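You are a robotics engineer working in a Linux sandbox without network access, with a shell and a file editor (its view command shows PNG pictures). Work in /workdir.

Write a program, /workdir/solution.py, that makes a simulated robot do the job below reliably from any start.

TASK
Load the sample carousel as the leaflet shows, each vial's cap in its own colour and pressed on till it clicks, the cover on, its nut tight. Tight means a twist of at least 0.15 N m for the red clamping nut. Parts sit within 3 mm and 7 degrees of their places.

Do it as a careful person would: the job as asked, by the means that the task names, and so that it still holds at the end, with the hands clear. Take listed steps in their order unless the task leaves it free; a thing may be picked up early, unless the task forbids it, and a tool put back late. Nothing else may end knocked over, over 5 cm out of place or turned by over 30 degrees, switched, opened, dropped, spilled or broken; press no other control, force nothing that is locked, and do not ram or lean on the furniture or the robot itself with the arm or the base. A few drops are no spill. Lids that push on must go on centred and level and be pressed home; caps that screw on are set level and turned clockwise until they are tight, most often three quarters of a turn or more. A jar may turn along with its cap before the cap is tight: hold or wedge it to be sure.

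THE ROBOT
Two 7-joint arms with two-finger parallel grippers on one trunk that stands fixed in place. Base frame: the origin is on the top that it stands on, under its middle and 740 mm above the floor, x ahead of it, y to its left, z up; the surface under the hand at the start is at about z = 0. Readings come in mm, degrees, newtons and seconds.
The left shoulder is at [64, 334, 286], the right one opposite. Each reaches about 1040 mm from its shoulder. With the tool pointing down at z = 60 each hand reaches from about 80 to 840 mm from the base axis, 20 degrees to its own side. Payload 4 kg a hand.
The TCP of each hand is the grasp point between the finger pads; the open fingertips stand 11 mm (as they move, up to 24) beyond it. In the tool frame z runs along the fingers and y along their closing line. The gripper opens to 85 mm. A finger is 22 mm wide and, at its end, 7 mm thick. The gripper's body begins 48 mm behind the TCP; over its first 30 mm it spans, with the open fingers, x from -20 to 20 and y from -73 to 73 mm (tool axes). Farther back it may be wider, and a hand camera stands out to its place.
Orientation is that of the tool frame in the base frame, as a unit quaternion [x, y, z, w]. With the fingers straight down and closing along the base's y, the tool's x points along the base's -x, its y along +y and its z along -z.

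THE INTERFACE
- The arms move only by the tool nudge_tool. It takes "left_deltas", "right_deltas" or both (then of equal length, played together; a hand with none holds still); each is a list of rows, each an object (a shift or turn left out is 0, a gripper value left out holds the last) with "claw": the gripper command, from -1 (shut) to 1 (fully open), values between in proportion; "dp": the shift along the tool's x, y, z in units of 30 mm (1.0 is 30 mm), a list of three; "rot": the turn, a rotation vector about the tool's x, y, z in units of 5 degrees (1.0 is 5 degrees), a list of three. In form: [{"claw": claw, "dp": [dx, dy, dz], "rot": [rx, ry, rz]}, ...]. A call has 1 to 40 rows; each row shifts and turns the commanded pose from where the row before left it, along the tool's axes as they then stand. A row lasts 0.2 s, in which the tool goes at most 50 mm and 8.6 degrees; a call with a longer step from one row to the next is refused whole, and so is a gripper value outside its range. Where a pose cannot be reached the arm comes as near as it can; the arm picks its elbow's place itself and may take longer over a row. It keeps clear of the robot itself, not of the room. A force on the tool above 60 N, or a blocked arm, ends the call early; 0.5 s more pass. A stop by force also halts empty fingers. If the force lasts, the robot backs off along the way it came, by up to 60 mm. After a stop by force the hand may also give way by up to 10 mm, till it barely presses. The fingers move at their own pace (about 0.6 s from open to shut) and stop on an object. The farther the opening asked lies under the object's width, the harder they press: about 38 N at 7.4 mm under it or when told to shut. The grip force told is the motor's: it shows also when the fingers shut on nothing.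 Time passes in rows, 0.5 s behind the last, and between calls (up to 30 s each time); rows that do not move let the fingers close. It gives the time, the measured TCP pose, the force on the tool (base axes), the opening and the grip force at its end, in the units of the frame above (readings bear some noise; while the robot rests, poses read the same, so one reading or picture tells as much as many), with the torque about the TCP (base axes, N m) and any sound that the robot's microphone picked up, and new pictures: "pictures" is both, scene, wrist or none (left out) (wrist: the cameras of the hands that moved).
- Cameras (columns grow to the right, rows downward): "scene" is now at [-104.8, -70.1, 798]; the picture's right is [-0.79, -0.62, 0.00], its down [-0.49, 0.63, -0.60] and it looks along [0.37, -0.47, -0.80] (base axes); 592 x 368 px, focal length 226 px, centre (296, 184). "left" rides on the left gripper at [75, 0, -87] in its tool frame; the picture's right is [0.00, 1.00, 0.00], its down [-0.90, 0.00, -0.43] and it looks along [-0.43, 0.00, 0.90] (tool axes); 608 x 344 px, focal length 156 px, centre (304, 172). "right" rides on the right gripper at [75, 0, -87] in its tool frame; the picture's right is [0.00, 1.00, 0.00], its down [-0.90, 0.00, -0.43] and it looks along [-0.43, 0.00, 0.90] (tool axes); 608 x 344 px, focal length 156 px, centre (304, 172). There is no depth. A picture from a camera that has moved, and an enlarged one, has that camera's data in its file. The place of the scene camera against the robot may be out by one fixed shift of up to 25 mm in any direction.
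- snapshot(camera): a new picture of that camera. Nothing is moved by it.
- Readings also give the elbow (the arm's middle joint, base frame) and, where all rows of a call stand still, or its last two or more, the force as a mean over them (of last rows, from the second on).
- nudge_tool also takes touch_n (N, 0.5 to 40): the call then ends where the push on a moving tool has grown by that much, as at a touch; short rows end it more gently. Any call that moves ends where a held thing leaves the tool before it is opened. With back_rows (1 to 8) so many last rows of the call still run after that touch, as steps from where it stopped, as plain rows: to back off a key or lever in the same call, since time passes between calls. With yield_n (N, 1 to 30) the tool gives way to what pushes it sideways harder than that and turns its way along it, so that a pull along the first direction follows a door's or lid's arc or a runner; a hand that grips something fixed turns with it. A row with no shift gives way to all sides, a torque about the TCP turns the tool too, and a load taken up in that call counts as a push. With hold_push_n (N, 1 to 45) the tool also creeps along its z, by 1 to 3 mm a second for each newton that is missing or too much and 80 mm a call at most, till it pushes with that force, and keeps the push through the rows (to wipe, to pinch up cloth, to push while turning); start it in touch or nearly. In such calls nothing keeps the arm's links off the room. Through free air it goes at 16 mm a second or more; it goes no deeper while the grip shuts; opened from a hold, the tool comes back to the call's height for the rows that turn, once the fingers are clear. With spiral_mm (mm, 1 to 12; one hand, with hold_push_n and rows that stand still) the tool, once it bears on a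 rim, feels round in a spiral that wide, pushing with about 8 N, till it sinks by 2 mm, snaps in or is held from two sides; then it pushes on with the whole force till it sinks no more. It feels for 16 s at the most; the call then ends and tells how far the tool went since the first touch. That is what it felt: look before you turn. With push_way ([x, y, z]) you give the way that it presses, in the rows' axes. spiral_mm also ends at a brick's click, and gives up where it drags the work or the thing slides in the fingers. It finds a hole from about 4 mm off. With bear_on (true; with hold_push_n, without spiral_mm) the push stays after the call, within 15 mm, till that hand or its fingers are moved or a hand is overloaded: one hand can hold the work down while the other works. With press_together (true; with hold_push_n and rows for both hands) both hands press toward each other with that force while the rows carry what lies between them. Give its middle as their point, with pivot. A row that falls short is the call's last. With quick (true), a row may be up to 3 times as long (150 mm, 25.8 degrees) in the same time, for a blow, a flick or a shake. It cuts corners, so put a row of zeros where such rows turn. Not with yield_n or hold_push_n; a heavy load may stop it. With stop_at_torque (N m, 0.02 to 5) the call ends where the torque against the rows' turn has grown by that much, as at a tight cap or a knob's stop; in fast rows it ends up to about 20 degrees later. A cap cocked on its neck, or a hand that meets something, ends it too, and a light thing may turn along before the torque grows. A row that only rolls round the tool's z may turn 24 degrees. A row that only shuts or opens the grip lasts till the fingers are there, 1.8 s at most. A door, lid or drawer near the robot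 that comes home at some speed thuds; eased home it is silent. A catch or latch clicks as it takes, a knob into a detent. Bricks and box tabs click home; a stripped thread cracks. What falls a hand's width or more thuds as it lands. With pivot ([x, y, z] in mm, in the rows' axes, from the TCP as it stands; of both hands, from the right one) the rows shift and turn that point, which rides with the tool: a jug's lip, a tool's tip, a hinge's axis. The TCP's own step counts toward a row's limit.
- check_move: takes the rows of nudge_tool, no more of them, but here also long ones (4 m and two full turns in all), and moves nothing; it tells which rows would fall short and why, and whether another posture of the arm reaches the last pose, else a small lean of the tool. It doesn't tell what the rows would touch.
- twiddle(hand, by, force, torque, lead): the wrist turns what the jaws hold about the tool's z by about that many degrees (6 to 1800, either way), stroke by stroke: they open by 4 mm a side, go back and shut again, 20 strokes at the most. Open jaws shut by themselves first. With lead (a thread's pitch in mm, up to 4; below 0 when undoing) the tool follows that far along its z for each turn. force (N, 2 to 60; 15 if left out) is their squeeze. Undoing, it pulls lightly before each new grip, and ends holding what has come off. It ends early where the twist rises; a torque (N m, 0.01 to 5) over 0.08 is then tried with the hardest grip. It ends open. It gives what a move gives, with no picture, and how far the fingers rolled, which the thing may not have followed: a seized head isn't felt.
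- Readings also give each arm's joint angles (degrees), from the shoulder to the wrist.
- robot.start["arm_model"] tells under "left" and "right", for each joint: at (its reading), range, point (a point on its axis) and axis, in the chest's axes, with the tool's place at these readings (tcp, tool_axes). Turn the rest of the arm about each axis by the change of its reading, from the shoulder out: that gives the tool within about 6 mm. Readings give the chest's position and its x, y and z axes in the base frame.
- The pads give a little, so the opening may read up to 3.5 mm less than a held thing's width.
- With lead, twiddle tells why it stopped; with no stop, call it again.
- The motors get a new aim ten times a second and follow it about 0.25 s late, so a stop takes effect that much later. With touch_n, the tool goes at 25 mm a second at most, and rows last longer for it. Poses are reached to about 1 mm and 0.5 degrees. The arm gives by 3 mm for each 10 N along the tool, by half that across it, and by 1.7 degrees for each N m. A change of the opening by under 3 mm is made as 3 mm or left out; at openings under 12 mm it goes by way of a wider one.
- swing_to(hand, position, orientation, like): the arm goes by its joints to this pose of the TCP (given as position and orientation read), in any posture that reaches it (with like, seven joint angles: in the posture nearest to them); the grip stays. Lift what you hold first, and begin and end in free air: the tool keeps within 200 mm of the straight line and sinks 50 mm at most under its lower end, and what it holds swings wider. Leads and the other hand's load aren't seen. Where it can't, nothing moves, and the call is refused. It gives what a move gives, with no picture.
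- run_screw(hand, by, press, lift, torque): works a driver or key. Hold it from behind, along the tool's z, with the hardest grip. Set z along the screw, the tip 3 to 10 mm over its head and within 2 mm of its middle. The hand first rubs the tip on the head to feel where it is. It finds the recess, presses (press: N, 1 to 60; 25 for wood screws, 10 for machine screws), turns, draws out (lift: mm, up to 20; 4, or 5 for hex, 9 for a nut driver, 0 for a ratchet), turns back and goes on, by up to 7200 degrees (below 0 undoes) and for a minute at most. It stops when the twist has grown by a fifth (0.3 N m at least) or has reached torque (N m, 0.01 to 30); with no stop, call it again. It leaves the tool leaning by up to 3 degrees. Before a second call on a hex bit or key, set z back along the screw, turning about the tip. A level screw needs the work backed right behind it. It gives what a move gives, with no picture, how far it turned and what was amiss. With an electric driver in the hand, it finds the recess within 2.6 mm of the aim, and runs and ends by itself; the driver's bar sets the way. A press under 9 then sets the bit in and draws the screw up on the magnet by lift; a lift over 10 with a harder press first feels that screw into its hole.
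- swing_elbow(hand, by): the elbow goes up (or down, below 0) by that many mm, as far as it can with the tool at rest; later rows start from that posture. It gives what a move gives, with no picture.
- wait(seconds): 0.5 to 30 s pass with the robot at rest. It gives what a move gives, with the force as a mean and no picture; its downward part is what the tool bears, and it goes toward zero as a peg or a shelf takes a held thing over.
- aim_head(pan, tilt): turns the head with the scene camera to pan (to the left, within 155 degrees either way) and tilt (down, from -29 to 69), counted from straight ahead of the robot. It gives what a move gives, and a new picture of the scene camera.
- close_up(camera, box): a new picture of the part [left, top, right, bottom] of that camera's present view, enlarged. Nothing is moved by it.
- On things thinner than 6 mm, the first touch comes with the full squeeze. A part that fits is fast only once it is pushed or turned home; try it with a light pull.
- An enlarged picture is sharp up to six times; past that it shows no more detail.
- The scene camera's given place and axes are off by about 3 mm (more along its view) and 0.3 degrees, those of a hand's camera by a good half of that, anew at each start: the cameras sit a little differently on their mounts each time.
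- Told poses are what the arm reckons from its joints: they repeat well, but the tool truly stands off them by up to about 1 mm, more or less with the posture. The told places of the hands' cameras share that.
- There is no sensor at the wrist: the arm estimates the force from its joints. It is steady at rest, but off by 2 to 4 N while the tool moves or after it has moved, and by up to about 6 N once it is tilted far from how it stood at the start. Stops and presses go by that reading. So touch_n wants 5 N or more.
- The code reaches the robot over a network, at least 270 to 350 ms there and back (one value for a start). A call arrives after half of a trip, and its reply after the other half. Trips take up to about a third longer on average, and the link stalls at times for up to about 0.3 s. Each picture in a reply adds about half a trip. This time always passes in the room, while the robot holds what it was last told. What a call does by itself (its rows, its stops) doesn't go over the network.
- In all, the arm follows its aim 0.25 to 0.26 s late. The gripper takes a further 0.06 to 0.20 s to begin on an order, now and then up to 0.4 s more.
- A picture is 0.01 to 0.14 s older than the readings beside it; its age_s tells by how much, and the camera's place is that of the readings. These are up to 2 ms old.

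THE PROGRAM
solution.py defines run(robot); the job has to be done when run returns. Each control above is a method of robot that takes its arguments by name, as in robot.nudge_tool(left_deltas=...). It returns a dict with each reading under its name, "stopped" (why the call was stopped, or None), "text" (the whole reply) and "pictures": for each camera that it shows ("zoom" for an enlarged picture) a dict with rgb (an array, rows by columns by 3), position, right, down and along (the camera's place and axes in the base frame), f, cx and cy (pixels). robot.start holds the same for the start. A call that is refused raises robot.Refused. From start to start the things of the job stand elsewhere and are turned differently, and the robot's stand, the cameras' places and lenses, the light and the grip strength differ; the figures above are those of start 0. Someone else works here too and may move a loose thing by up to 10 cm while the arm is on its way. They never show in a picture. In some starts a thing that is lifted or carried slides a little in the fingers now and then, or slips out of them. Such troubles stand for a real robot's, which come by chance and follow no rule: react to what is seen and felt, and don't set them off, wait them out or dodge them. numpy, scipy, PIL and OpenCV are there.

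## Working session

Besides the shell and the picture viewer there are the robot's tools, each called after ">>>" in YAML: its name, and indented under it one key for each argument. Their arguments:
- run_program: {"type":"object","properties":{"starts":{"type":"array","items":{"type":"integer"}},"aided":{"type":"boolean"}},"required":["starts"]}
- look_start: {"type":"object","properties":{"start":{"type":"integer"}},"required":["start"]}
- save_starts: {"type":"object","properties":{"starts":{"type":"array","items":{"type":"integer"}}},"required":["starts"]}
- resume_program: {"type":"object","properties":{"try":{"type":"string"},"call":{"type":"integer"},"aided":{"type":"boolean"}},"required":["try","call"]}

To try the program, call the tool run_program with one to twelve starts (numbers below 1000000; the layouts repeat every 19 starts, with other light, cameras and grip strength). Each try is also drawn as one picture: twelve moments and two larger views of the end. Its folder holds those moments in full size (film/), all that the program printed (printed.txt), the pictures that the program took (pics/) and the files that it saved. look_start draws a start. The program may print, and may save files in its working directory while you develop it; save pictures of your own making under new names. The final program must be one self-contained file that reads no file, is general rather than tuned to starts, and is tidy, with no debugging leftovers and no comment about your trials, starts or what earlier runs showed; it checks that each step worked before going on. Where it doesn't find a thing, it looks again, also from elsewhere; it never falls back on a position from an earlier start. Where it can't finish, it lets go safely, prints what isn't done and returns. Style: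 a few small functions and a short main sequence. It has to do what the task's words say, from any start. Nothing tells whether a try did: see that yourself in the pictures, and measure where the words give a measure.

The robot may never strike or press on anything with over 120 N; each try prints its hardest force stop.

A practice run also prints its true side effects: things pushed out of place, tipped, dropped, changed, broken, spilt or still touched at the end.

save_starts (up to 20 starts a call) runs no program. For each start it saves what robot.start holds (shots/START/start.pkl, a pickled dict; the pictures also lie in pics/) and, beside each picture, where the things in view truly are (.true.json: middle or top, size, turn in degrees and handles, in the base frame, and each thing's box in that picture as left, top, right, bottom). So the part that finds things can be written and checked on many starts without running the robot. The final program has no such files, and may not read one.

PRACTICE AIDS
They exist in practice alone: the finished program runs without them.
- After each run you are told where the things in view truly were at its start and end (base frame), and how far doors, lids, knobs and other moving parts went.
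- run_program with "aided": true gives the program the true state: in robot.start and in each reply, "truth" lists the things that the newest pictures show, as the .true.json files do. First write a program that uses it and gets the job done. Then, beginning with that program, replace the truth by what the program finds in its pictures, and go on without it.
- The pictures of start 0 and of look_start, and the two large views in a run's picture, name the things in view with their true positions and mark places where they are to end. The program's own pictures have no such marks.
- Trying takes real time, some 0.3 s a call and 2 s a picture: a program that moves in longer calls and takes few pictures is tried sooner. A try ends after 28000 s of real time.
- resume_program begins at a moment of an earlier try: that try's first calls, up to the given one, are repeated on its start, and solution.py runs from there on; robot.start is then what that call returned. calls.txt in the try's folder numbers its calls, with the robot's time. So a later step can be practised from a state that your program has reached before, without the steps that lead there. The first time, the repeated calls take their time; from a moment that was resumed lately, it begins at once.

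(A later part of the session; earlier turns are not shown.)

>>> run_program:
  starts: [81,82,87,89,91,77,78,79,80,83,84,85]

```text
start 81: the program ran to its end; ended at 1113 s after 627 calls; force stops 0; side effects: none; picture: runs/027_start81/film.png
truly, at the start (base frame, mm): sample carousel middle [512.0, -629.0, 50.0], turned 36.0 degrees; white vial middle [255.0, -406.0, 24.0], turned 54.0 degrees; blue vial middle [378.0, -356.0, 30.0], turned -45.0 degrees; blue vial middle [408.0, -450.0, 30.0], turned -45.0 degrees; orange vial middle [346.0, -388.0, 30.0], turned -45.0 degrees; green vial middle [516.0, -410.0, 11.0], turned -48.0 degrees; orange vial middle [302.0, -359.0, 24.0], turned -38.0 degrees; orange vial middle [441.0, -418.0, 30.0], turned -45.0 degrees; carousel cover middle [670.0, -761.0, 23.0], turned 124.0 degrees; white snap cap middle [374.0, -484.0, 12.0], turned 135.0 degrees; blue snap cap middle [256.0, -467.0, 10.0], turned 105.0 degrees; blue snap cap middle [356.0, -294.0, 6.0], turned 87.0 degrees; orange snap cap middle [343.0, -515.0, 12.0], turned 135.0 degrees; green snap cap middle [365.0, -559.0, 12.0], turned 73.0 degrees; orange snap cap middle [312.0, -422.0, 12.0], turned 135.0 degrees; orange snap cap middle [405.0, -515.0, 12.0], turned 135.0 degrees
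truly, at the end (base frame, mm): sample carousel middle [514.0, -629.0, 50.0], turned 36.0 degrees; white vial middle [541.0, -667.0, 31.0], turned 164.0 degrees; blue vial middle [562.0, -633.0, 31.0], turned 157.0 degrees; blue vial middle [552.0, -594.0, 31.0], turned -161.0 degrees; orange vial middle [469.0, -656.0, 31.0], turned 26.0 degrees; green vial middle [480.0, -583.0, 31.0], turned -29.0 degrees; orange vial middle [459.0, -617.0, 31.0], turned -21.0 degrees; orange vial middle [518.0, -574.0, 31.0], turned -101.0 degrees; carousel cover middle [510.0, -624.0, 69.0], turned 124.0 degrees; white snap cap middle [541.0, -667.0, 51.0], turned -126.0 degrees; blue snap cap middle [552.0, -594.0, 51.0], turned -21.0 degrees; blue snap cap middle [562.0, -633.0, 51.0], turned 157.0 degrees; orange snap cap middle [459.0, -617.0, 51.0], turned 102.0 degrees; green snap cap middle [480.0, -583.0, 51.0], turned 163.0 degrees; orange snap cap middle [469.0, -656.0, 51.0], turned 180.0 degrees; orange snap cap middle [518.0, -574.0, 51.0], turned 26.0 degrees

start 82: the program ran to its end; ended at 1079 s after 635 calls; force stops 0; side effects: none; picture: runs/027_start82/film.png
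truly, at the start (base frame, mm): sample carousel middle [513.0, -617.0, 50.0], turned -143.0 degrees; white vial middle [377.0, -419.0, 30.0], turned -45.0 degrees; blue vial middle [378.0, -356.0, 30.0], turned -45.0 degrees; blue vial middle [408.0, -450.0, 30.0], turned -45.0 degrees; orange vial middle [346.0, -388.0, 30.0], turned -45.0 degrees; green vial middle [510.0, -404.0, 11.0], turned 139.0 degrees; orange vial middle [409.0, -387.0, 30.0], turned -45.0 degrees; orange vial middle [282.0, -369.0, 24.0], turned 135.0 degrees; carousel cover middle [686.0, -756.0, 23.0], turned 125.0 degrees; white snap cap middle [351.0, -495.0, 12.0], turned 46.0 degrees; blue snap cap middle [298.0, -526.0, 6.0], turned -144.0 degrees; blue snap cap middle [313.0, -326.0, 6.0], turned 94.0 degrees; orange snap cap middle [380.0, -558.0, 12.0], turned -93.0 degrees; green snap cap middle [247.0, -476.0, 6.0], turned 4.0 degrees; orange snap cap middle [312.0, -422.0, 12.0], turned 135.0 degrees; orange snap cap middle [241.0, -408.0, 6.0], turned 7.0 degrees
truly, at the end (base frame, mm): sample carousel middle [512.0, -616.0, 50.0], turned -144.0 degrees; white vial middle [485.0, -579.0, 31.0], turned -87.0 degrees; blue vial middle [474.0, -652.0, 31.0], turned 23.0 degrees; blue vial middle [465.0, -613.0, 31.0], turned 0.0 degrees; orange vial middle [567.0, -629.0, 31.0], turned 163.0 degrees; green vial middle [546.0, -664.0, 31.0], turned 141.0 degrees; orange vial middle [558.0, -591.0, 31.0], turned -139.0 degrees; carousel cover middle [516.0, -621.0, 69.0], turned 125.0 degrees; white snap cap middle [485.0, -579.0, 51.0], turned -63.0 degrees; blue snap cap middle [465.0, -613.0, 51.0], turned -177.0 degrees; blue snap cap middle [474.0, -652.0, 51.0],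 turned 113.0 degrees; orange snap cap middle [567.0, -629.0, 51.0], turned -172.0 degrees; green snap cap middle [546.0, -664.0, 51.0], turned -21.0 degrees; orange snap cap middle [558.0, -591.0, 51.0], turned -45.0 degrees; orange snap cap middle [508.0, -673.0, 51.0], turned 128.0 degrees; red clamping nut middle [516.0, -621.0, 96.0], turned 140.0 degrees

start 87: the program ran to its end; ended at 1124 s after 667 calls; force stops 0; side effects: none; picture: runs/027_start87/film.png
truly, at the start (base frame, mm): sample carousel middle [465.0, -665.0, 50.0], turned -125.0 degrees; white vial middle [377.0, -419.0, 30.0], turned -45.0 degrees; blue vial middle [425.0, -317.0, 11.0], turned 138.0 degrees; blue vial middle [408.0, -450.0, 30.0], turned -45.0 degrees; orange vial middle [345.0, -309.0, 24.0], turned 117.0 degrees; green vial middle [472.0, -449.0, 30.0], turned -45.0 degrees; orange vial middle [307.0, -333.0, 24.0], turned 126.0 degrees; orange vial middle [441.0, -418.0, 30.0], turned -45.0 degrees; carousel cover middle [663.0, -762.0, 23.0], turned 143.0 degrees; white snap cap middle [374.0, -484.0, 12.0], turned 135.0 degrees; blue snap cap middle [281.0, -453.0, 12.0], turned 135.0 degrees; blue snap cap middle [343.0, -453.0, 12.0], turned 135.0 degrees; orange snap cap middle [357.0, -552.0, 12.0], turned -132.0 degrees; green snap cap middle [302.0, -511.0, 11.0], turned 95.0 degrees; orange snap cap middle [291.0, -404.0, 11.0], turned -84.0 degrees; orange snap cap middle [405.0, -516.0, 12.0], turned 135.0 degrees
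truly, at the end (base frame, mm): sample carousel middle [466.0, -665.0, 50.0], turned -124.0 degrees; white vial middle [427.0, -639.0, 31.0], turned -59.0 degrees; blue vial middle [442.0, -711.0, 31.0], turned -14.0 degrees; blue vial middle [419.0, -678.0, 31.0], turned -7.0 degrees; orange vial middle [480.0, -719.0, 31.0], turned 78.0 degrees; green vial middle [513.0, -698.0, 31.0], turned 144.0 degrees; orange vial middle [500.0, -626.0, 31.0], turned 30.0 degrees; orange vial middle [522.0, -659.0, 31.0], turned 180.0 degrees; carousel cover middle [470.0, -669.0, 69.0], turned 133.0 degrees; white snap cap middle [427.0, -639.0, 51.0], turned 55.0 degrees; blue snap cap middle [419.0, -678.0, 51.0], turned 121.0 degrees; blue snap cap middle [442.0, -711.0, 51.0], turned 169.0 degrees; orange snap cap middle [480.0, -719.0, 51.0], turned -163.0 degrees; green snap cap middle [513.0, -698.0, 51.0], turned 79.0 degrees; orange snap cap middle [500.0, -626.0, 51.0], turned -174.0 degrees; orange snap cap middle [522.0, -659.0, 51.0], turned -59.0 degrees

start 89: the program ran to its end; ended at 1415 s after 882 calls; force stops 0; side effects: none; picture: runs/027_start89/film.png
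truly, at the start (base frame, mm): sample carousel middle [502.0, -623.0, 50.0], turned -51.0 degrees; white vial middle [377.0, -419.0, 30.0], turned -45.0 degrees; blue vial middle [295.0, -361.0, 24.0], turned 176.0 degrees; blue vial middle [414.0, -502.0, 27.0], turned 97.0 degrees; orange vial middle [346.0, -388.0, 30.0], turned -45.0 degrees; green vial middle [471.0, -449.0, 30.0], turned -45.0 degrees; orange vial middle [412.0, -307.0, 11.0], turned 132.0 degrees; orange vial middle [441.0, -418.0, 30.0], turned -45.0 degrees; carousel cover middle [648.0, -771.0, 23.0], turned 141.0 degrees; white snap cap middle [374.0, -484.0, 12.0], turned 135.0 degrees; blue snap cap middle [244.0, -446.0, 9.0], turned -22.0 degrees; blue snap cap middle [344.0, -331.0, 6.0], turned 45.0 degrees; orange snap cap middle [378.0, -579.0, 10.0], turned 14.0 degrees; green snap cap middle [312.0, -484.0, 12.0], turned 135.0 degrees; orange snap cap middle [312.0, -422.0, 12.0], turned 135.0 degrees; orange snap cap middle [250.0, -391.0, 6.0], turned 125.0 degrees
truly, at the end (base frame, mm): sample carousel middle [501.0, -623.0, 50.0], turned -51.0 degrees; white vial middle [466.0, -652.0, 31.0], turned 13.0 degrees; blue vial middle [539.0, -660.0, 31.0], turned 39.0 degrees; orange vial middle [558.0, -625.0, 31.0], turned 167.0 degrees; green vial middle [547.0, -586.0, 31.0], turned -144.0 degrees; orange vial middle [473.0, -578.0, 31.0], turned 85.0 degrees; orange vial middle [512.0, -567.0, 31.0], turned -92.0 degrees; carousel cover middle [506.0, -619.0, 69.0], turned 142.0 degrees; white snap cap middle [466.0, -652.0, 51.0], turned 126.0 degrees; blue snap cap middle [501.0, -670.0, 51.0], turned -25.0 degrees; blue snap cap middle [539.0, -660.0, 51.0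], turned 97.0 degrees; orange snap cap middle [512.0, -567.0, 51.0], turned 31.0 degrees; green snap cap middle [547.0, -586.0, 51.0], turned -30.0 degrees; orange snap cap middle [558.0, -625.0, 51.0], turned -72.0 degrees; orange snap cap middle [473.0, -578.0, 51.0], turned 39.0 degrees; red clamping nut middle [506.0, -619.0, 96.0], turned 156.0 degrees
Trouble: the orange cap does not go into its place.
Trouble: the orange cap is not where it was.
Trouble: the carousel is not where it was.
Trouble: the carousel is not where it was.

start 91: the program ran to its end; ended at 1083 s after 564 calls; force stops 0; side effects: none; picture: runs/027_start91/film.png
truly, at the start (base frame, mm): sample carousel middle [506.0, -622.0, 50.0], turned -48.0 degrees; white vial middle [377.0, -419.0, 30.0], turned -45.0 degrees; blue vial middle [290.0, -376.0, 11.0], turned 38.0 degrees; blue vial middle [408.0, -450.0, 30.0], turned -45.0 degrees; orange vial middle [305.0, -461.0, 30.0], turned -170.0 degrees; green vial middle [472.0, -449.0, 30.0], turned -45.0 degrees; orange vial middle [358.0, -308.0, 24.0], turned 36.0 degrees; orange vial middle [441.0, -418.0, 30.0], turned -45.0 degrees; carousel cover middle [637.0, -782.0, 23.0], turned 139.0 degrees; white snap cap middle [374.0, -484.0, 12.0], turned 135.0 degrees; blue snap cap middle [252.0, -470.0, 9.0], turned 83.0 degrees; blue snap cap middle [332.0, -340.0, 6.0], turned -134.0 degrees; orange snap cap middle [322.0, -532.0, 11.0], turned 114.0 degrees; green snap cap middle [382.0, -580.0, 9.0], turned 13.0 degrees; orange snap cap middle [439.0, -482.0, 13.0], turned -124.0 degrees; orange snap cap middle [405.0, -515.0, 12.0], turned 135.0 degrees
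truly, at the end (base frame, mm): sample carousel middle [506.0, -622.0, 50.0], turned -48.0 degrees; white vial middle [472.0, -653.0, 31.0], turned 11.0 degrees; blue vial middle [545.0, -656.0, 31.0], turned -78.0 degrees; blue vial middle [508.0, -669.0, 31.0], turned 70.0 degrees; orange vial middle [475.0, -579.0, 31.0], turned -158.0 degrees; green vial middle [549.0, -583.0, 31.0], turned -128.0 degrees; orange vial middle [562.0, -620.0, 31.0], turned -121.0 degrees; orange vial middle [513.0, -566.0, 31.0], turned -87.0 degrees; carousel cover middle [637.0, -782.0, 23.0], turned 139.0 degrees; white snap cap middle [472.0, -653.0, 51.0], turned 156.0 degrees; blue snap cap middle [545.0, -656.0, 51.0], turned 91.0 degrees; blue snap cap middle [508.0, -669.0, 51.0], turned 13.0 degrees; orange snap cap middle [513.0, -566.0, 51.0], turned 14.0 degrees; green snap cap middle [549.0, -583.0, 51.0], turned -37.0 degrees; orange snap cap middle [439.0, -482.0, 13.0], turned -123.0 degrees; orange snap cap middle [562.0, -620.0, 51.0], turned -72.0 degrees
Trouble: the orange cap cannot be gripped where it lies.
Trouble: the orange cap cannot be gripped where it lies.
Trouble: the orange cap cannot be gripped where it lies.
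Trouble: the orange cap cannot be gripped where it lies.
Trouble: the orange cap cannot be gripped where it lies.
Not done: orange cap onto vial 7; cover onto the post; nut on and tight

start 77: the program ran to its end; ended at 1103 s after 636 calls; force stops 0; side effects: none; picture: runs/027_start77/film.png
truly, at the start (base frame, mm): sample carousel middle [533.0, -562.0, 50.0], turned 131.0 degrees; white vial middle [377.0, -419.0, 30.0], turned -45.0 degrees; blue vial middle [292.0, -364.0, 24.0], turned 25.0 degrees; blue vial middle [366.0, -537.0, 30.0], turned -48.0 degrees; orange vial middle [346.0, -388.0, 30.0], turned -45.0 degrees; green vial middle [472.0, -449.0, 30.0], turned -45.0 degrees; orange vial middle [327.0, -314.0, 24.0], turned 19.0 degrees; orange vial middle [441.0, -418.0, 30.0], turned -45.0 degrees; carousel cover middle [678.0, -774.0, 23.0], turned 134.0 degrees; white snap cap middle [261.0, -413.0, 6.0], turned 38.0 degrees; blue snap cap middle [281.0, -453.0, 12.0], turned 135.0 degrees; blue snap cap middle [343.0, -453.0, 12.0], turned 135.0 degrees; orange snap cap middle [267.0, -494.0, 6.0], turned 132.0 degrees; green snap cap middle [312.0, -484.0, 12.0], turned 135.0 degrees; orange snap cap middle [312.0, -422.0, 12.0], turned 135.0 degrees; orange snap cap middle [401.0, -492.0, 12.0], turned 26.0 degrees
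truly, at the end (base frame, mm): sample carousel middle [533.0, -562.0, 50.0], turned 132.0 degrees; white vial middle [567.0, -532.0, 31.0], turned -173.0 degrees; blue vial middle [532.0, -514.0, 31.0], turned -35.0 degrees; blue vial middle [494.0, -527.0, 31.0], turned -36.0 degrees; orange vial middle [525.0, -618.0, 31.0], turned 89.0 degrees; green vial middle [490.0, -601.0, 31.0], turned 48.0 degrees; orange vial middle [477.0, -563.0, 31.0], turned 43.0 degrees; orange vial middle [563.0, -604.0, 31.0], turned 143.0 degrees; carousel cover middle [529.0, -565.0, 69.0], turned 141.0 degrees; white snap cap middle [567.0, -532.0, 51.0], turned -53.0 degrees; blue snap cap middle [532.0, -514.0, 51.0], turned 154.0 degrees; blue snap cap middle [494.0, -527.0, 51.0], turned -138.0 degrees; orange snap cap middle [525.0, -618.0, 51.0], turned -57.0 degrees; green snap cap middle [490.0, -601.0, 51.0], turned 157.0 degrees; orange snap cap middle [477.0, -563.0, 51.0], turned 109.0 degrees; orange snap cap middle [563.0, -604.0, 51.0], turned 112.0 degrees
Trouble: the orange cap is not rightly between the fingers.

start 78: the program ran to its end; ended at 1079 s after 641 calls; force stops 0; side effects: none; picture: runs/027_start78/film.png
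truly, at the start (base frame, mm): sample carousel middle [542.0, -581.0, 50.0], turned 66.0 degrees; white vial middle [377.0, -419.0, 30.0], turned -45.0 degrees; blue vial middle [378.0, -356.0, 30.0], turned -45.0 degrees; blue vial middle [408.0, -450.0, 30.0], turned -45.0 degrees; orange vial middle [255.0, -383.0, 24.0], turned 169.0 degrees; green vial middle [472.0, -449.0, 30.0], turned -45.0 degrees; orange vial middle [409.0, -387.0, 30.0], turned -45.0 degrees; orange vial middle [441.0, -418.0, 30.0], turned -45.0 degrees; carousel cover middle [663.0, -774.0, 23.0], turned 153.0 degrees; white snap cap middle [374.0, -484.0, 12.0], turned 135.0 degrees; blue snap cap middle [281.0, -453.0, 12.0], turned 135.0 degrees; blue snap cap middle [345.0, -299.0, 6.0], turned -41.0 degrees; orange snap cap middle [372.0, -552.0, 12.0], turned -67.0 degrees; green snap cap middle [312.0, -484.0, 12.0], turned 135.0 degrees; orange snap cap middle [306.0, -401.0, 12.0], turned -60.0 degrees; orange snap cap middle [342.0, -453.0, 12.0], turned 45.0 degrees
truly, at the end (base frame, mm): sample carousel middle [542.0, -582.0, 50.0], turned 67.0 degrees; white vial middle [584.0, -599.0, 31.0], turned 139.0 degrees; blue vial middle [557.0, -531.0, 31.0], turned -128.0 degrees; blue vial middle [585.0, -560.0, 31.0], turned -179.0 degrees; orange vial middle [517.0, -531.0, 31.0], turned 148.0 degrees; green vial middle [489.0, -559.0, 31.0], turned -13.0 degrees; orange vial middle [488.0, -599.0, 31.0], turned 19.0 degrees; orange vial middle [516.0, -627.0, 31.0], turned 73.0 degrees; carousel cover middle [537.0, -579.0, 69.0], turned 159.0 degrees; white snap cap middle [584.0, -599.0, 51.0], turned 6.0 degrees; blue snap cap middle [557.0, -531.0, 51.0],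 turned 46.0 degrees; blue snap cap middle [585.0, -560.0, 51.0], turned 176.0 degrees; orange snap cap middle [517.0, -531.0, 51.0], turned 5.0 degrees; green snap cap middle [489.0, -559.0, 51.0], turned 91.0 degrees; orange snap cap middle [516.0, -627.0, 51.0], turned -34.0 degrees; orange snap cap middle [488.0, -599.0, 51.0], turned 81.0 degrees

start 79: the program ran to its end; ended at 1339 s after 756 calls; force stops 0; side effects: none; picture: runs/027_start79/film.png
truly, at the start (base frame, mm): sample carousel middle [483.0, -564.0, 50.0], turned -145.0 degrees; white vial middle [342.0, -384.0, 30.0], turned -45.0 degrees; blue vial middle [224.0, -352.0, 24.0], turned -158.0 degrees; blue vial middle [373.0, -415.0, 30.0], turned -45.0 degrees; orange vial middle [261.0, -249.0, 24.0], turned 76.0 degrees; green vial middle [436.0, -414.0, 30.0], turned -45.0 degrees; orange vial middle [374.0, -351.0, 30.0], turned -45.0 degrees; orange vial middle [356.0, -502.0, 30.0], turned -178.0 degrees; carousel cover middle [622.0, -712.0, 23.0], turned 125.0 degrees; white snap cap middle [339.0, -449.0, 12.0], turned 135.0 degrees; blue snap cap middle [203.0, -401.0, 6.0], turned 99.0 degrees; blue snap cap middle [308.0, -418.0, 12.0], turned 135.0 degrees; orange snap cap middle [295.0, -517.0, 6.0], turned -82.0 degrees; green snap cap middle [276.0, -449.0, 12.0], turned 135.0 degrees; orange snap cap middle [276.0, -387.0, 12.0], turned 135.0 degrees; orange snap cap middle [261.0, -319.0, 6.0], turned 63.0 degrees
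truly, at the end (base frame, mm): sample carousel middle [482.0, -564.0, 50.0], turned -145.0 degrees; white vial middle [456.0, -526.0, 31.0], turned -101.0 degrees; blue vial middle [435.0, -561.0, 31.0], turned 70.0 degrees; blue vial middle [443.0, -599.0, 31.0], turned 32.0 degrees; green vial middle [516.0, -612.0, 31.0], turned -42.0 degrees; orange vial middle [528.0, -539.0, 31.0], turned -160.0 degrees; orange vial middle [537.0, -578.0, 31.0], turned 56.0 degrees; carousel cover middle [622.0, -712.0, 23.0], turned 125.0 degrees; white snap cap middle [456.0, -526.0, 51.0], turned 57.0 degrees; blue snap cap middle [443.0, -599.0, 51.0], turned 179.0 degrees; blue snap cap middle [435.0, -561.0, 51.0], turned -101.0 degrees; orange snap cap middle [466.0, -706.0, 6.0], turned -73.0 degrees; green snap cap middle [516.0, -612.0, 51.0], turned -84.0 degrees; orange snap cap middle [537.0, -578.0, 51.0], turned -51.0 degrees; orange snap cap middle [477.0, -620.0, 51.0], turned 28.0 degrees; red clamping nut middle [730.0, -784.0, 16.0], turned 168.0 degrees
Trouble: the orange cap has slipped out of the fingers.
Trouble: the arm was stopped on its way: stopped in row 2 (right hand): the held thing left the tool; the commanded pose is now the measured one.
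Trouble: the orange cap could not be brought to its place.
Trouble: the orange cap could not be brought to its place.
Trouble: the orange cap could not be brought to its place.
Not done: orange cap onto vial 7; cover onto the post; nut on and tight

start 80: the program ran to its end; ended at 1051 s after 603 calls; force stops 0; side effects: none; picture: runs/027_start80/film.png
truly, at the start (base frame, mm): sample carousel middle [563.0, -590.0, 50.0], turned -129.0 degrees; white vial middle [377.0, -419.0, 30.0], turned -45.0 degrees; blue vial middle [378.0, -356.0, 30.0], turned -45.0 degrees; blue vial middle [408.0, -450.0, 30.0], turned -45.0 degrees; orange vial middle [359.0, -297.0, 24.0], turned 109.0 degrees; green vial middle [472.0, -449.0, 30.0], turned -45.0 degrees; orange vial middle [409.0, -387.0, 30.0], turned -45.0 degrees; orange vial middle [441.0, -418.0, 30.0], turned -45.0 degrees; carousel cover middle [639.0, -794.0, 23.0], turned 146.0 degrees; white snap cap middle [364.0, -510.0, 12.0], turned 40.0 degrees; blue snap cap middle [253.0, -426.0, 6.0], turned 77.0 degrees; blue snap cap middle [333.0, -432.0, 12.0], turned -132.0 degrees; orange snap cap middle [327.0, -543.0, 9.0], turned 76.0 degrees; green snap cap middle [312.0, -484.0, 12.0], turned 135.0 degrees; orange snap cap middle [293.0, -389.0, 6.0], turned 71.0 degrees; orange snap cap middle [314.0, -336.0, 6.0], turned 142.0 degrees
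truly, at the end (base frame, mm): sample carousel middle [564.0, -590.0, 50.0], turned -129.0 degrees; white vial middle [528.0, -561.0, 31.0], turned -69.0 degrees; blue vial middle [517.0, -600.0, 31.0], turned 3.0 degrees; blue vial middle [536.0, -634.0, 31.0], turned 48.0 degrees; orange vial middle [602.0, -555.0, 31.0], turned 7.0 degrees; green vial middle [608.0, -628.0, 31.0], turned 157.0 degrees; orange vial middle [573.0, -646.0, 31.0], turned 85.0 degrees; orange vial middle [620.0, -590.0, 31.0], turned -170.0 degrees; carousel cover middle [568.0, -594.0, 69.0], turned 166.0 degrees; white snap cap middle [528.0, -561.0, 51.0], turned 45.0 degrees; blue snap cap middle [536.0, -634.0, 51.0], turned -151.0 degrees; blue snap cap middle [517.0, -600.0, 51.0], turned 177.0 degrees; orange snap cap middle [602.0, -555.0, 51.0], turned -62.0 degrees; green snap cap middle [608.0, -628.0, 51.0], turned -78.0 degrees; orange snap cap middle [620.0, -590.0, 51.0], turned -23.0 degrees; orange snap cap middle [573.0, -646.0, 51.0], turned -100.0 degrees

start 83: the program ran to its end; ended at 1014 s after 600 calls; force stops 0; side effects: none; picture: runs/027_start83/film.png
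truly, at the start (base frame, mm): sample carousel middle [531.0, -600.0, 50.0], turned -47.0 degrees; white vial middle [377.0, -419.0, 30.0], turned -45.0 degrees; blue vial middle [378.0, -356.0, 30.0], turned -45.0 degrees; blue vial middle [408.0, -450.0, 30.0], turned -45.0 degrees; orange vial middle [354.0, -319.0, 24.0], turned 104.0 degrees; green vial middle [472.0, -449.0, 30.0], turned -45.0 degrees; orange vial middle [275.0, -371.0, 24.0], turned 81.0 degrees; orange vial middle [441.0, -418.0, 30.0], turned -45.0 degrees; carousel cover middle [679.0, -739.0, 23.0], turned 146.0 degrees; white snap cap middle [374.0, -484.0, 12.0], turned 135.0 degrees; blue snap cap middle [374.0, -596.0, 6.0], turned -106.0 degrees; blue snap cap middle [343.0, -453.0, 12.0], turned 135.0 degrees; orange snap cap middle [343.0, -515.0, 12.0], turned 135.0 degrees; green snap cap middle [253.0, -443.0, 10.0], turned 1.0 degrees; orange snap cap middle [312.0, -422.0, 12.0], turned 135.0 degrees; orange snap cap middle [405.0, -515.0, 12.0], turned 135.0 degrees
truly, at the end (base frame, mm): sample carousel middle [531.0, -601.0, 50.0], turned -47.0 degrees; white vial middle [497.0, -633.0, 31.0], turned 10.0 degrees; blue vial middle [534.0, -649.0, 31.0], turned 87.0 degrees; blue vial middle [571.0, -634.0, 31.0], turned 128.0 degrees; orange vial middle [537.0, -544.0, 31.0], turned 39.0 degrees; green vial middle [574.0, -561.0, 31.0], turned -125.0 degrees; orange vial middle [587.0, -599.0, 31.0], turned -54.0 degrees; orange vial middle [500.0, -558.0, 31.0], turned -37.0 degrees; carousel cover middle [535.0, -596.0, 69.0], turned 147.0 degrees; white snap cap middle [497.0, -633.0, 51.0], turned 127.0 degrees; blue snap cap middle [571.0, -634.0, 51.0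], turned 160.0 degrees; blue snap cap middle [534.0, -649.0, 51.0], turned -89.0 degrees; orange snap cap middle [587.0, -599.0, 51.0], turned -60.0 degrees; green snap cap middle [574.0, -561.0, 51.0], turned -21.0 degrees; orange snap cap middle [500.0, -558.0, 51.0], turned 52.0 degrees; orange snap cap middle [537.0, -544.0, 51.0], turned 34.0 degrees

start 84: the program ran to its end; ended at 1024 s after 616 calls; force stops 0; side effects: none; picture: runs/027_start84/film.png
truly, at the start (base frame, mm): sample carousel middle [490.0, -645.0, 50.0], turned -142.0 degrees; white vial middle [377.0, -419.0, 30.0], turned -45.0 degrees; blue vial middle [378.0, -356.0, 30.0], turned -45.0 degrees; blue vial middle [330.0, -339.0, 24.0], turned -1.0 degrees; orange vial middle [346.0, -388.0, 30.0], turned -45.0 degrees; green vial middle [472.0, -449.0, 30.0], turned -45.0 degrees; orange vial middle [355.0, -292.0, 24.0], turned -100.0 degrees; orange vial middle [441.0, -418.0, 30.0], turned -45.0 degrees; carousel cover middle [680.0, -756.0, 23.0], turned 123.0 degrees; white snap cap middle [374.0, -484.0, 12.0], turned 135.0 degrees; blue snap cap middle [241.0, -433.0, 6.0], turned -107.0 degrees; blue snap cap middle [343.0, -453.0, 12.0], turned 135.0 degrees; orange snap cap middle [361.0, -578.0, 9.0], turned 139.0 degrees; green snap cap middle [312.0, -484.0, 12.0], turned 135.0 degrees; orange snap cap middle [270.0, -385.0, 6.0], turned 4.0 degrees; orange snap cap middle [405.0, -515.0, 12.0], turned 135.0 degrees
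truly, at the end (base frame, mm): sample carousel middle [491.0, -645.0, 50.0], turned -143.0 degrees; white vial middle [463.0, -608.0, 31.0], turned -80.0 degrees; blue vial middle [453.0, -681.0, 31.0], turned 29.0 degrees; blue vial middle [443.0, -642.0, 31.0], turned 52.0 degrees; orange vial middle [546.0, -658.0, 31.0], turned 176.0 degrees; green vial middle [526.0, -692.0, 31.0], turned 144.0 degrees; orange vial middle [488.0, -702.0, 31.0], turned 13.0 degrees; orange vial middle [536.0, -619.0, 31.0], turned -144.0 degrees; carousel cover middle [494.0, -649.0, 69.0], turned 116.0 degrees; white snap cap middle [463.0, -608.0, 51.0], turned 41.0 degrees; blue snap cap middle [443.0, -642.0, 51.0], turned -54.0 degrees; blue snap cap middle [453.0, -681.0, 51.0], turned 149.0 degrees; orange snap cap middle [536.0, -619.0, 51.0], turned 154.0 degrees; green snap cap middle [526.0, -692.0, 51.0], turned 62.0 degrees; orange snap cap middle [488.0, -702.0, 51.0], turned 125.0 degrees; orange snap cap middle [546.0, -658.0, 51.0], turned -73.0 degrees

start 85: the program ran to its end; ended at 1324 s after 715 calls; force stops 0; side effects: none; picture: runs/027_start85/film.png
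truly, at the start (base frame, mm): sample carousel middle [518.0, -600.0, 50.0], turned 66.0 degrees; white vial middle [377.0, -419.0, 30.0], turned -45.0 degrees; blue vial middle [378.0, -356.0, 30.0], turned -45.0 degrees; blue vial middle [408.0, -450.0, 30.0], turned -45.0 degrees; orange vial middle [346.0, -388.0, 30.0], turned -45.0 degrees; green vial middle [380.0, -548.0, 30.0], turned -82.0 degrees; orange vial middle [254.0, -392.0, 24.0], turned 166.0 degrees; orange vial middle [441.0, -418.0, 30.0], turned -45.0 degrees; carousel cover middle [679.0, -751.0, 23.0], turned 134.0 degrees; white snap cap middle [343.0, -296.0, 6.0], turned -36.0 degrees; blue snap cap middle [255.0, -455.0, 11.0], turned 2.0 degrees; blue snap cap middle [343.0, -453.0, 12.0], turned 135.0 degrees; orange snap cap middle [343.0, -515.0, 12.0], turned 135.0 degrees; green snap cap middle [304.0, -530.0, 6.0], turned 46.0 degrees; orange snap cap middle [312.0, -422.0, 12.0], turned 135.0 degrees; orange snap cap middle [286.0, -354.0, 6.0], turned 68.0 degrees
truly, at the end (base frame, mm): sample carousel middle [517.0, -600.0, 50.0], turned 67.0 degrees; white vial middle [560.0, -618.0, 31.0], turned 152.0 degrees; blue vial middle [560.0, -578.0, 31.0], turned 179.0 degrees; blue vial middle [532.0, -550.0, 31.0], turned -118.0 degrees; orange vial middle [464.0, -618.0, 31.0], turned 23.0 degrees; green vial middle [464.0, -578.0, 31.0], turned -45.0 degrees; orange vial middle [492.0, -645.0, 31.0], turned 65.0 degrees; carousel cover middle [512.0, -598.0, 69.0], turned 135.0 degrees; white snap cap middle [560.0, -618.0, 51.0], turned 79.0 degrees; blue snap cap middle [532.0, -550.0, 51.0], turned -70.0 degrees; blue snap cap middle [560.0, -578.0, 51.0], turned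 115.0 degrees; orange snap cap middle [492.0, -645.0, 51.0], turned 157.0 degrees; green snap cap middle [464.0, -578.0, 51.0], turned 2.0 degrees; orange snap cap middle [464.0, -618.0, 51.0], turned 119.0 degrees; orange snap cap middle [493.0, -550.0, 51.0], turned 31.0 degrees; red clamping nut middle [512.0, -598.0, 96.0], turned 79.0 degrees
Trouble: the white cap is not rightly between the fingers.
```

```bash
cd /workdir && python dev/st.py 027
```

```text
027_start77 ['1103s', 'c636'] grip ['24'] retries {} elbow 607.90 setdown 0 again 1 min hover 0.49 hand 0.71 place 0.45 track 0.80 feel ['0.00', '0.03', '0.04', '0.02', '0.03', '0.01', '0.03', '0.03', '0.16', '0.27']
      489s c303 TROUBLE the orange cap is not rightly between the fingers
027_start78 ['1079s', 'c641'] grip ['27'] retries {'c0': 2, 'c1': 2} elbow 595.10 setdown 0 again 0 min hover 0.49 hand 0.70 place 0.59 track 0.71 feel ['0.08', '0.04', '0.01', '0.00', '0.00', '-0.02', '0.01', '-0.01', '0.00', '0.01', '0.04', '0.11', '0.01', '0.34']
027_start79 ['1339s', 'c756'] grip ['36'] retries {'c1': 4, 'c4': 2} elbow 658.00 setdown 18 again 0 min hover 0.33 hand 0.58 place 0.55 track 0.92 feel []
      684s c414    arm  658.00  None stopped in row 3 (right hand): the held thing left the tool; the commanded pose is now the measured one
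      685s c414 TROUBLE the orange cap has slipped out of the fingers
      760s c453    arm  671.00  None stopped in row 2 (right hand): the held thing left the tool; the commanded pose is now the measured one
      763s c453 TROUBLE the arm was stopped on its way: stopped in row 2 (right hand): the held thing left the tool; the commanded pose is now the
      995s c571 TROUBLE the orange cap could not be brought to its place
      1162s c662 TROUBLE the orange cap could not be brought to its place
      1334s c753 TROUBLE the orange cap could not be brought to its place
027_start80 ['1051s', 'c603'] grip ['29'] retries {} elbow 575.00 setdown 0 again 0 min hover 0.46 hand 0.51 place 0.52 track 0.77 feel ['0.02', '0.02', '0.02', '0.00', '0.01', '0.00', '0.02', '-0.04', '0.02', '0.01', '0.01', '0.35']
027_start81 ['1112s', 'c627'] grip ['41'] retries {'c0': 2, 'c1': 2} elbow 595.10 setdown 2 again 0 min hover 0.43 hand 0.72 place 0.43 track 0.74 feel ['0.01', '0.02', '-0.01', '0.01', '0.01', '0.02', '0.01', '-0.03', '0.00', '0.35']
027_start82 ['1079s', 'c635'] grip ['31'] retries {'c3': 4} elbow 595.00 setdown 2 again 0 min hover 0.44 hand 0.63 place 0.65 track 0.82 feel ['0.03', '0.02', '0.00', '0.02', '0.01', '-0.04', '0.02', '0.01', '0.18', '0.46']
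027_start83 ['1014s', 'c600'] grip ['20'] retries {'c5': 2} elbow 582.80 setdown 0 again 0 min hover 0.47 hand 0.69 place 0.54 track 0.80 feel ['0.01', '0.02', '0.04', '0.01', '0.00', '0.01', '0.00', '-0.02', '0.01', '0.22', '0.23']
027_start84 ['1024s', 'c616'] grip ['37'] retries {'c3': 4} elbow 598.90 setdown 0 again 0 min hover 0.48 hand 0.75 place 0.59 track 0.85 feel ['0.02', '0.05', '0.01', '0.02', '0.00', '0.02', '0.01', '-0.01', '0.02', '-0.01', '0.42']
027_start85 ['1323s', 'c715'] grip ['38'] retries {'c3': 2} elbow 494.10 setdown 0 again 0 min hover 0.46 hand 0.67 place 0.49 track 0.76 feel ['0.04', '0.00', '-0.02', '0.08', '0.02', '0.01', '-0.01', '0.03', '0.11', '0.49']
      426s c238 TROUBLE the white cap is not rightly between the fingers
      1026s c573    arm  494.10 reach None None
027_start87 ['1124s', 'c667'] grip ['23'] retries {'c0': 2} elbow 311.20 setdown 3 again 0 min hover 0.49 hand 0.60 place 0.56 track 0.82 feel ['-0.01', '0.02', '0.02', '0.00', '-0.02', '0.01', '0.01', '0.04', '-0.01', '0.01', '0.03', '0.15', '0.37']
      782s c494    arm  311.20  None stopped in row 4 (right hand): the force on the tool changed by as much as was asked; the commanded pose now 
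027_start89 ['1415s', 'c882'] grip ['29'] retries {'c2': 2, 'c3': 15, 'fit_nut': 2} elbow 260.00 setdown 5 again 0 min hover 0.47 hand 0.38 place 0.54 track 0.49 feel ['0.01', '0.01', '0.02', '0.03', '0.01', '0.01', '0.03', '0.00', '0.02', '0.01', '0.28']
      667s c465 TROUBLE the orange cap does not go into its place
      796s c551 TROUBLE the orange cap is not where it was
      994s c672    arm  260.00  None stopped in row 3 (right hand): the force on the tool changed by as much as was asked; the commanded pose now 
      1188s c773 TROUBLE the carousel is not where it was
      1268s c810 TROUBLE the carousel is not where it was
027_start91 ['1083s', 'c564'] grip ['22'] retries {} elbow - setdown 2 again 0 min hover 0.53 hand 0.73 place 0.59 track 0.88 feel []
      713s c425 TROUBLE the orange cap cannot be gripped where it lies
      801s c459 TROUBLE the orange cap cannot be gripped where it lies
      891s c493 TROUBLE the orange cap cannot be gripped where it lies
      981s c527 TROUBLE the orange cap cannot be gripped where it lies
      1070s c561 TROUBLE the orange cap cannot be gripped where it lies
```

```bash
cd /workdir && awk '/cap_vial 6/{f=1} f' runs/027_start79/log.txt | cut -c1-190 | head -120
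```

```text
665s c406 ===== cap_vial 6
665s c406 choose 1.06 2 (298.6 -38.4 -258.5 0.0 -0.0 -0.0 225.0) 0
678s c411 hover orange cap (295.4 -517.1 6.0) 0.00 0.92 (-0.1 0.3 -0.0)
684s c413 gripped 24.80 36.60 (-0.1 -0.3 0.6)
684s c414    arm (-45.5 27.9 -8.0 132.4 11.7 20.4 72.6) elbow 658.00  None stopped in row 3 (right hand): the held thing left the tool; the commanded pose is now the measured one
685s c414 TROUBLE the orange cap has slipped out of the fingers
685s c414 ===== cap_vial 6
729s c437 search cap (485.7 -568.6) 0.68 (342.5 -413.9) 0.84
745s c443 examine (295.6 -517.2 0.0) [[orange cap (295.2 -517.2 8.5) 14.52 0.95]]
745s c443 choose 1.36 5 (298.9 -38.6 -255.2 11.1 -9.4 -0.0 49.7) 0
754s c447 hover orange cap (295.2 -517.2 8.5) 14.52 0.97 (-0.2 0.1 0.0)
759s c449 gripped 25.20 37.10 (-0.1 0.1 -0.4)
760s c451 in hand orange cap 0.84 (0.0 -0.0 22.3) (-0.0 -0.0 -0.3) -1.92
760s c451 choose 0.38 3 (512.4 -23.5 -212.7 1.7 -1.0 -0.0 60.0) 0
760s c453    arm (-60.1 23.8 -7.1 129.4 -21.6 32.3 -57.9) elbow 671.00  None stopped in row 2 (right hand): the held thing left the tool; the commanded pose is now the measured one
763s c453 TROUBLE the arm was stopped on its way: stopped in row 2 (right hand): the held thing left the tool; the commanded pose is now the measured one
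763s c453 ===== cap_vial 6
804s c476 search cap (485.7 -568.6) 0.67 (342.5 -413.9) 0.85
820s c482 examine (294.9 -517.3 0.0) [[orange cap (264.0 -582.6 6.0) 180.00 0.93]]
820s c482 choose 9.22 5 (323.6 -50.5 -258.6 5.9 -1.0 -0.0 80.8) 0
830s c486 hover orange cap (264.0 -582.6 6.0) 180.00 0.96 (-0.0 -0.1 0.0)
835s c488 gripped 24.80 36.60 (-0.3 0.3 -0.5)
837s c490 in hand orange cap 0.67 (-0.4 -0.0 22.2) (-0.7 -0.0 1.2) 170.64
837s c490 choose 0.96 5 (395.9 -49.2 -257.5 6.0 -7.2 -0.0 40.0) 0
846s c494 set down 180 0.63 True (0.3 0.4 -2.2)
849s c496 choose 9.22 5 (398.3 -48.5 -258.6 4.5 4.0 0.0 131.6) 0
858s c501 hover orange cap (320.4 -631.7 6.0) 180.00 0.98 (-0.5 -0.6 0.0)
863s c503 gripped 24.80 37.00 (0.0 0.1 0.0)
864s c505 in hand orange cap 0.78 (0.2 -0.0 21.7) (-0.0 -0.0 0.2) 174.62
864s c505 choose 0.95 5 (497.6 -44.2 -258.1 4.7 -2.7 -0.0 60.0) 0
874s c509 set down 180 0.34 True (-0.1 0.2 -0.8)
877s c511 choose 9.22 5 (499.2 -43.9 -258.6 4.3 4.2 0.0 134.1) 0
885s c516 hover orange cap (415.9 -679.8 6.0) 180.00 0.98 (0.7 -0.2 0.0)
892s c518 gripped 24.80 37.20 (0.1 0.4 -0.2)
894s c520 in hand orange cap 0.80 (0.1 -0.0 21.8) (-0.1 -0.0 0.5) 174.72
894s c520 choose 0.71 5 (549.0 -42.5 -258.1 4.6 -2.6 -0.0 60.0) 0
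904s c524 set down 180 0.17 True (0.3 -0.2 -0.3)
907s c526 choose 9.22 5 (551.1 -42.2 -258.6 3.7 4.8 0.0 142.4) 0
916s c531 hover orange cap (464.2 -704.1 6.0) 180.00 1.00 (0.2 0.6 0.0)
922s c533 gripped 24.40 36.20 (0.3 -0.4 -0.6)
923s c535 in hand orange cap 0.82 (-0.6 -0.0 21.5) (-0.0 -0.0 0.6) 175.14
923s c535 choose 0.65 5 (565.6 -44.3 -258.2 4.2 -2.4 -0.0 60.0) 0
934s c539 set down 180 0.44 True (-0.3 -0.5 -0.9)
936s c541 choose 9.22 5 (567.4 -44.1 -258.6 4.4 4.1 0.0 133.1) 0
945s c546 hover orange cap (463.7 -728.5 6.0) 180.00 0.98 (0.5 -0.2 0.0)
950s c548 gripped 25.20 36.60 (0.6 0.2 -0.2)
952s c550 in hand orange cap 0.78 (-0.2 0.0 21.6) (0.0 0.0 0.3) 175.45
952s c550 choose 0.75 5 (549.0 -42.5 -258.2 3.9 -2.3 -0.0 60.0) 0
962s c554 set down 180 0.26 True (0.2 -0.3 -0.6)
965s c556 choose 8.98 5 (549.0 -42.3 -260.0 0.0 -0.0 -0.0 39.8) 0
972s c561 hover orange cap (464.3 -704.2 6.0) 180.00 1.00 (-0.2 -0.0 0.0)
978s c563 gripped 24.80 36.80 (0.5 0.2 -0.0)
979s c565 in hand orange cap 0.86 (0.0 -0.0 20.1) (-0.3 -0.0 0.1) -178.30
979s c565 choose 0.73 5 (582.0 -45.8 -258.7 1.1 -1.3 -0.0 220.0) 0
991s c569 set down 180 1.22 True (0.1 -1.5 -1.4)
995s c571 TROUBLE the orange cap could not be brought to its place
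995s c571 ===== cap_vial 6
997s c573 choose 9.22 5 (585.3 -45.8 -258.6 4.0 4.5 0.0 138.8) 0
1004s c577 hover orange cap (464.0 -753.4 6.0) 180.00 1.00 (-0.5 0.4 0.0)
1009s c579 gripped 24.40 36.90 (0.0 0.2 0.0)
1011s c581 in hand orange cap 0.72 (0.2 -0.0 21.9) (0.1 -0.0 0.4) 174.85
1011s c581 choose 0.67 5 (531.5 -44.2 -258.1 4.5 -2.6 -0.0 60.0) 0
1021s c585 set down 180 0.04 True (0.2 -0.5 -0.4)
1023s c587 choose 9.22 5 (533.8 -44.0 -258.6 4.6 3.8 0.0 129.7) 0
1032s c592 hover orange cap (440.2 -704.4 6.0) 180.00 0.96 (0.4 -0.2 0.0)
1037s c594 gripped 25.20 36.80 (0.1 -0.0 -0.3)
1039s c596 in hand orange cap 0.80 (-0.3 0.0 21.3) (-0.2 0.0 0.1) 175.23
1039s c596 choose 0.68 5 (531.6 -44.2 -258.2 4.1 -2.4 -0.0 60.0) 0
1048s c600 set down 180 0.62 True (0.1 -0.2 -0.6)
1051s c602 choose 8.98 5 (531.3 -44.0 -260.0 -0.0 0.0 0.0 231.2) 0
1061s c607 hover orange cap (440.1 -704.2 6.0) 180.00 0.96 (0.4 0.1 0.0)
1067s c609 gripped 24.40 37.10 (0.1 0.6 -0.4)
1068s c611 in hand orange cap 0.78 (0.2 0.0 19.8) (0.8 0.0 0.2) -179.34
1068s c611 choose 0.66 5 (565.1 -44.1 -258.9 0.6 -0.3 -0.0 240.0) 0
1076s c615 set down 180 1.36 True (-0.2 0.4 -2.4)
1080s c617 choose 9.22 5 (566.9 -44.1 -258.6 4.2 4.3 0.0 136.1) 0
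1088s c622 hover orange cap (463.8 -727.7 6.0) 180.00 0.98 (-0.1 -1.0 0.0)
1094s c624 gripped 25.20 37.10 (0.6 0.5 -0.3)
1095s c626 in hand orange cap 0.85 (-0.1 0.0 21.5) (0.1 0.0 0.3) 174.48
1095s c626 choose 0.79 5 (582.6 -46.0 -258.1 4.8 -2.8 -0.0 60.0) 0
1105s c630 set down 180 0.51 True (0.6 -0.2 -1.1)
1108s c632 choose 9.22 5 (584.8 -45.7 -258.6 4.1 4.4 0.0 136.5) 0
1116s c637 hover orange cap (464.5 -752.2 6.0) 180.00 1.00 (0.5 0.1 0.0)
1121s c639 gripped 24.40 36.90 (0.1 0.1 -0.3)
1123s c641 in hand orange cap 0.78 (-0.4 -0.0 21.4) (-0.5 -0.0 0.2) 174.94
1123s c641 choose 0.72 5 (599.5 -44.3 -258.1 4.4 -2.5 -0.0 60.0) 0
1133s c645 set down 180 0.59 True (-0.0 -0.4 -1.0)
1135s c647 choose 9.22 5 (601.6 -44.2 -258.6 4.6 3.8 0.0 129.4) 0
1143s c652 hover orange cap (488.0 -752.5 6.0) 180.00 0.98 (0.2 -0.2 0.0)
1148s c654 gripped 25.20 36.90 (0.0 -0.3 0.0)
1150s c656 in hand orange cap 0.66 (0.1 0.0 21.3) (0.4 0.0 -0.3) 174.78
1150s c656 choose 0.68 5 (565.5 -44.2 -258.1 4.5 -2.6 -0.0 60.0) 0
1159s c660 set down 180 0.70 True (-0.2 0.4 -0.5)
1162s c662 TROUBLE the orange cap could not be brought to its place
1162s c662 ===== cap_vial 6
1165s c664 choose 9.22 5 (566.9 -44.1 -258.6 4.1 4.4 0.0 136.5) 0
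1172s c668 hover orange cap (463.8 -727.6 6.0) 180.00 0.98 (0.7 0.0 0.0)
1177s c670 gripped 24.40 37.00 (-0.1 0.2 -0.5)
1178s c672 in hand orange cap 0.72 (0.4 -0.0 21.4) (0.2 -0.0 0.4) 174.46
1178s c672 choose 0.69 5 (549.0 -42.4 -258.1 4.8 -2.8 -0.0 60.0) 0
1188s c676 set down 180 0.64 True (0.8 0.4 -0.9)
1191s c678 choose 9.22 5 (551.2 -42.2 -258.6 4.4 4.1 0.0 132.8) 0
1199s c683 hover orange cap (464.8 -703.6 6.0) 180.00 0.98 (0.6 -0.2 0.0)
1206s c685 gripped 25.20 37.20 (-0.1 -0.5 -0.3)
1207s c687 in hand orange cap 0.83 (-1.0 0.0 21.3) (-0.6 0.0 0.1) 175.41
1207s c687 choose 0.76 5 (549.2 -42.5 -258.2 4.0 -2.3 -0.0 60.0) 0
1217s c691 set down 180 0.62 True (0.5 -0.6 -0.8)
1220s c693 choose 9.22 5 (551.7 -42.3 -258.6 4.3 4.2 0.0 134.8) 0
1228s c698 hover orange cap (464.6 -704.6 6.0) 180.00 0.98 (-0.5 0.6 0.0)
1235s c700 gripped 24.80 37.10 (0.4 0.1 -0.2)
1236s c702 in hand orange cap 0.81 (-0.4 -0.0 22.0) (-0.2 -0.0 0.6) 175.67
1236s c702 choose 0.73 5 (531.6 -44.2 -258.1 3.7 -2.2 -0.0 60.0) 0
1246s c706 set down 180 0 True (0.4 -0.2 -0.4)
1249s c708 choose 8.98 5 (531.5 -44.0 -260.0 0.0 0.0 0.0 103.2) 0
1257s c713 hover orange cap (440.3 -704.2 6.0) 180.00 0.94 (0.3 -0.5 0.0)
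1262s c715 gripped 24.80 36.80 (0.4 -0.2 -0.0)
1264s c717 in hand orange cap 0.58 (0.6 -0.0 19.6) (0.8 -0.0 -0.4) 173.26
1264s c717 choose 0.64 5 (565.4 -44.2 -257.9 5.8 -3.4 -0.0 60.0) 0
1273s c721 set down 180 2.64 True (-0.2 -0.3 -1.6)
1276s c723 choose 9.22 5 (567.4 -44.1 -258.6 3.6 4.8 0.0 143.3) 0
```

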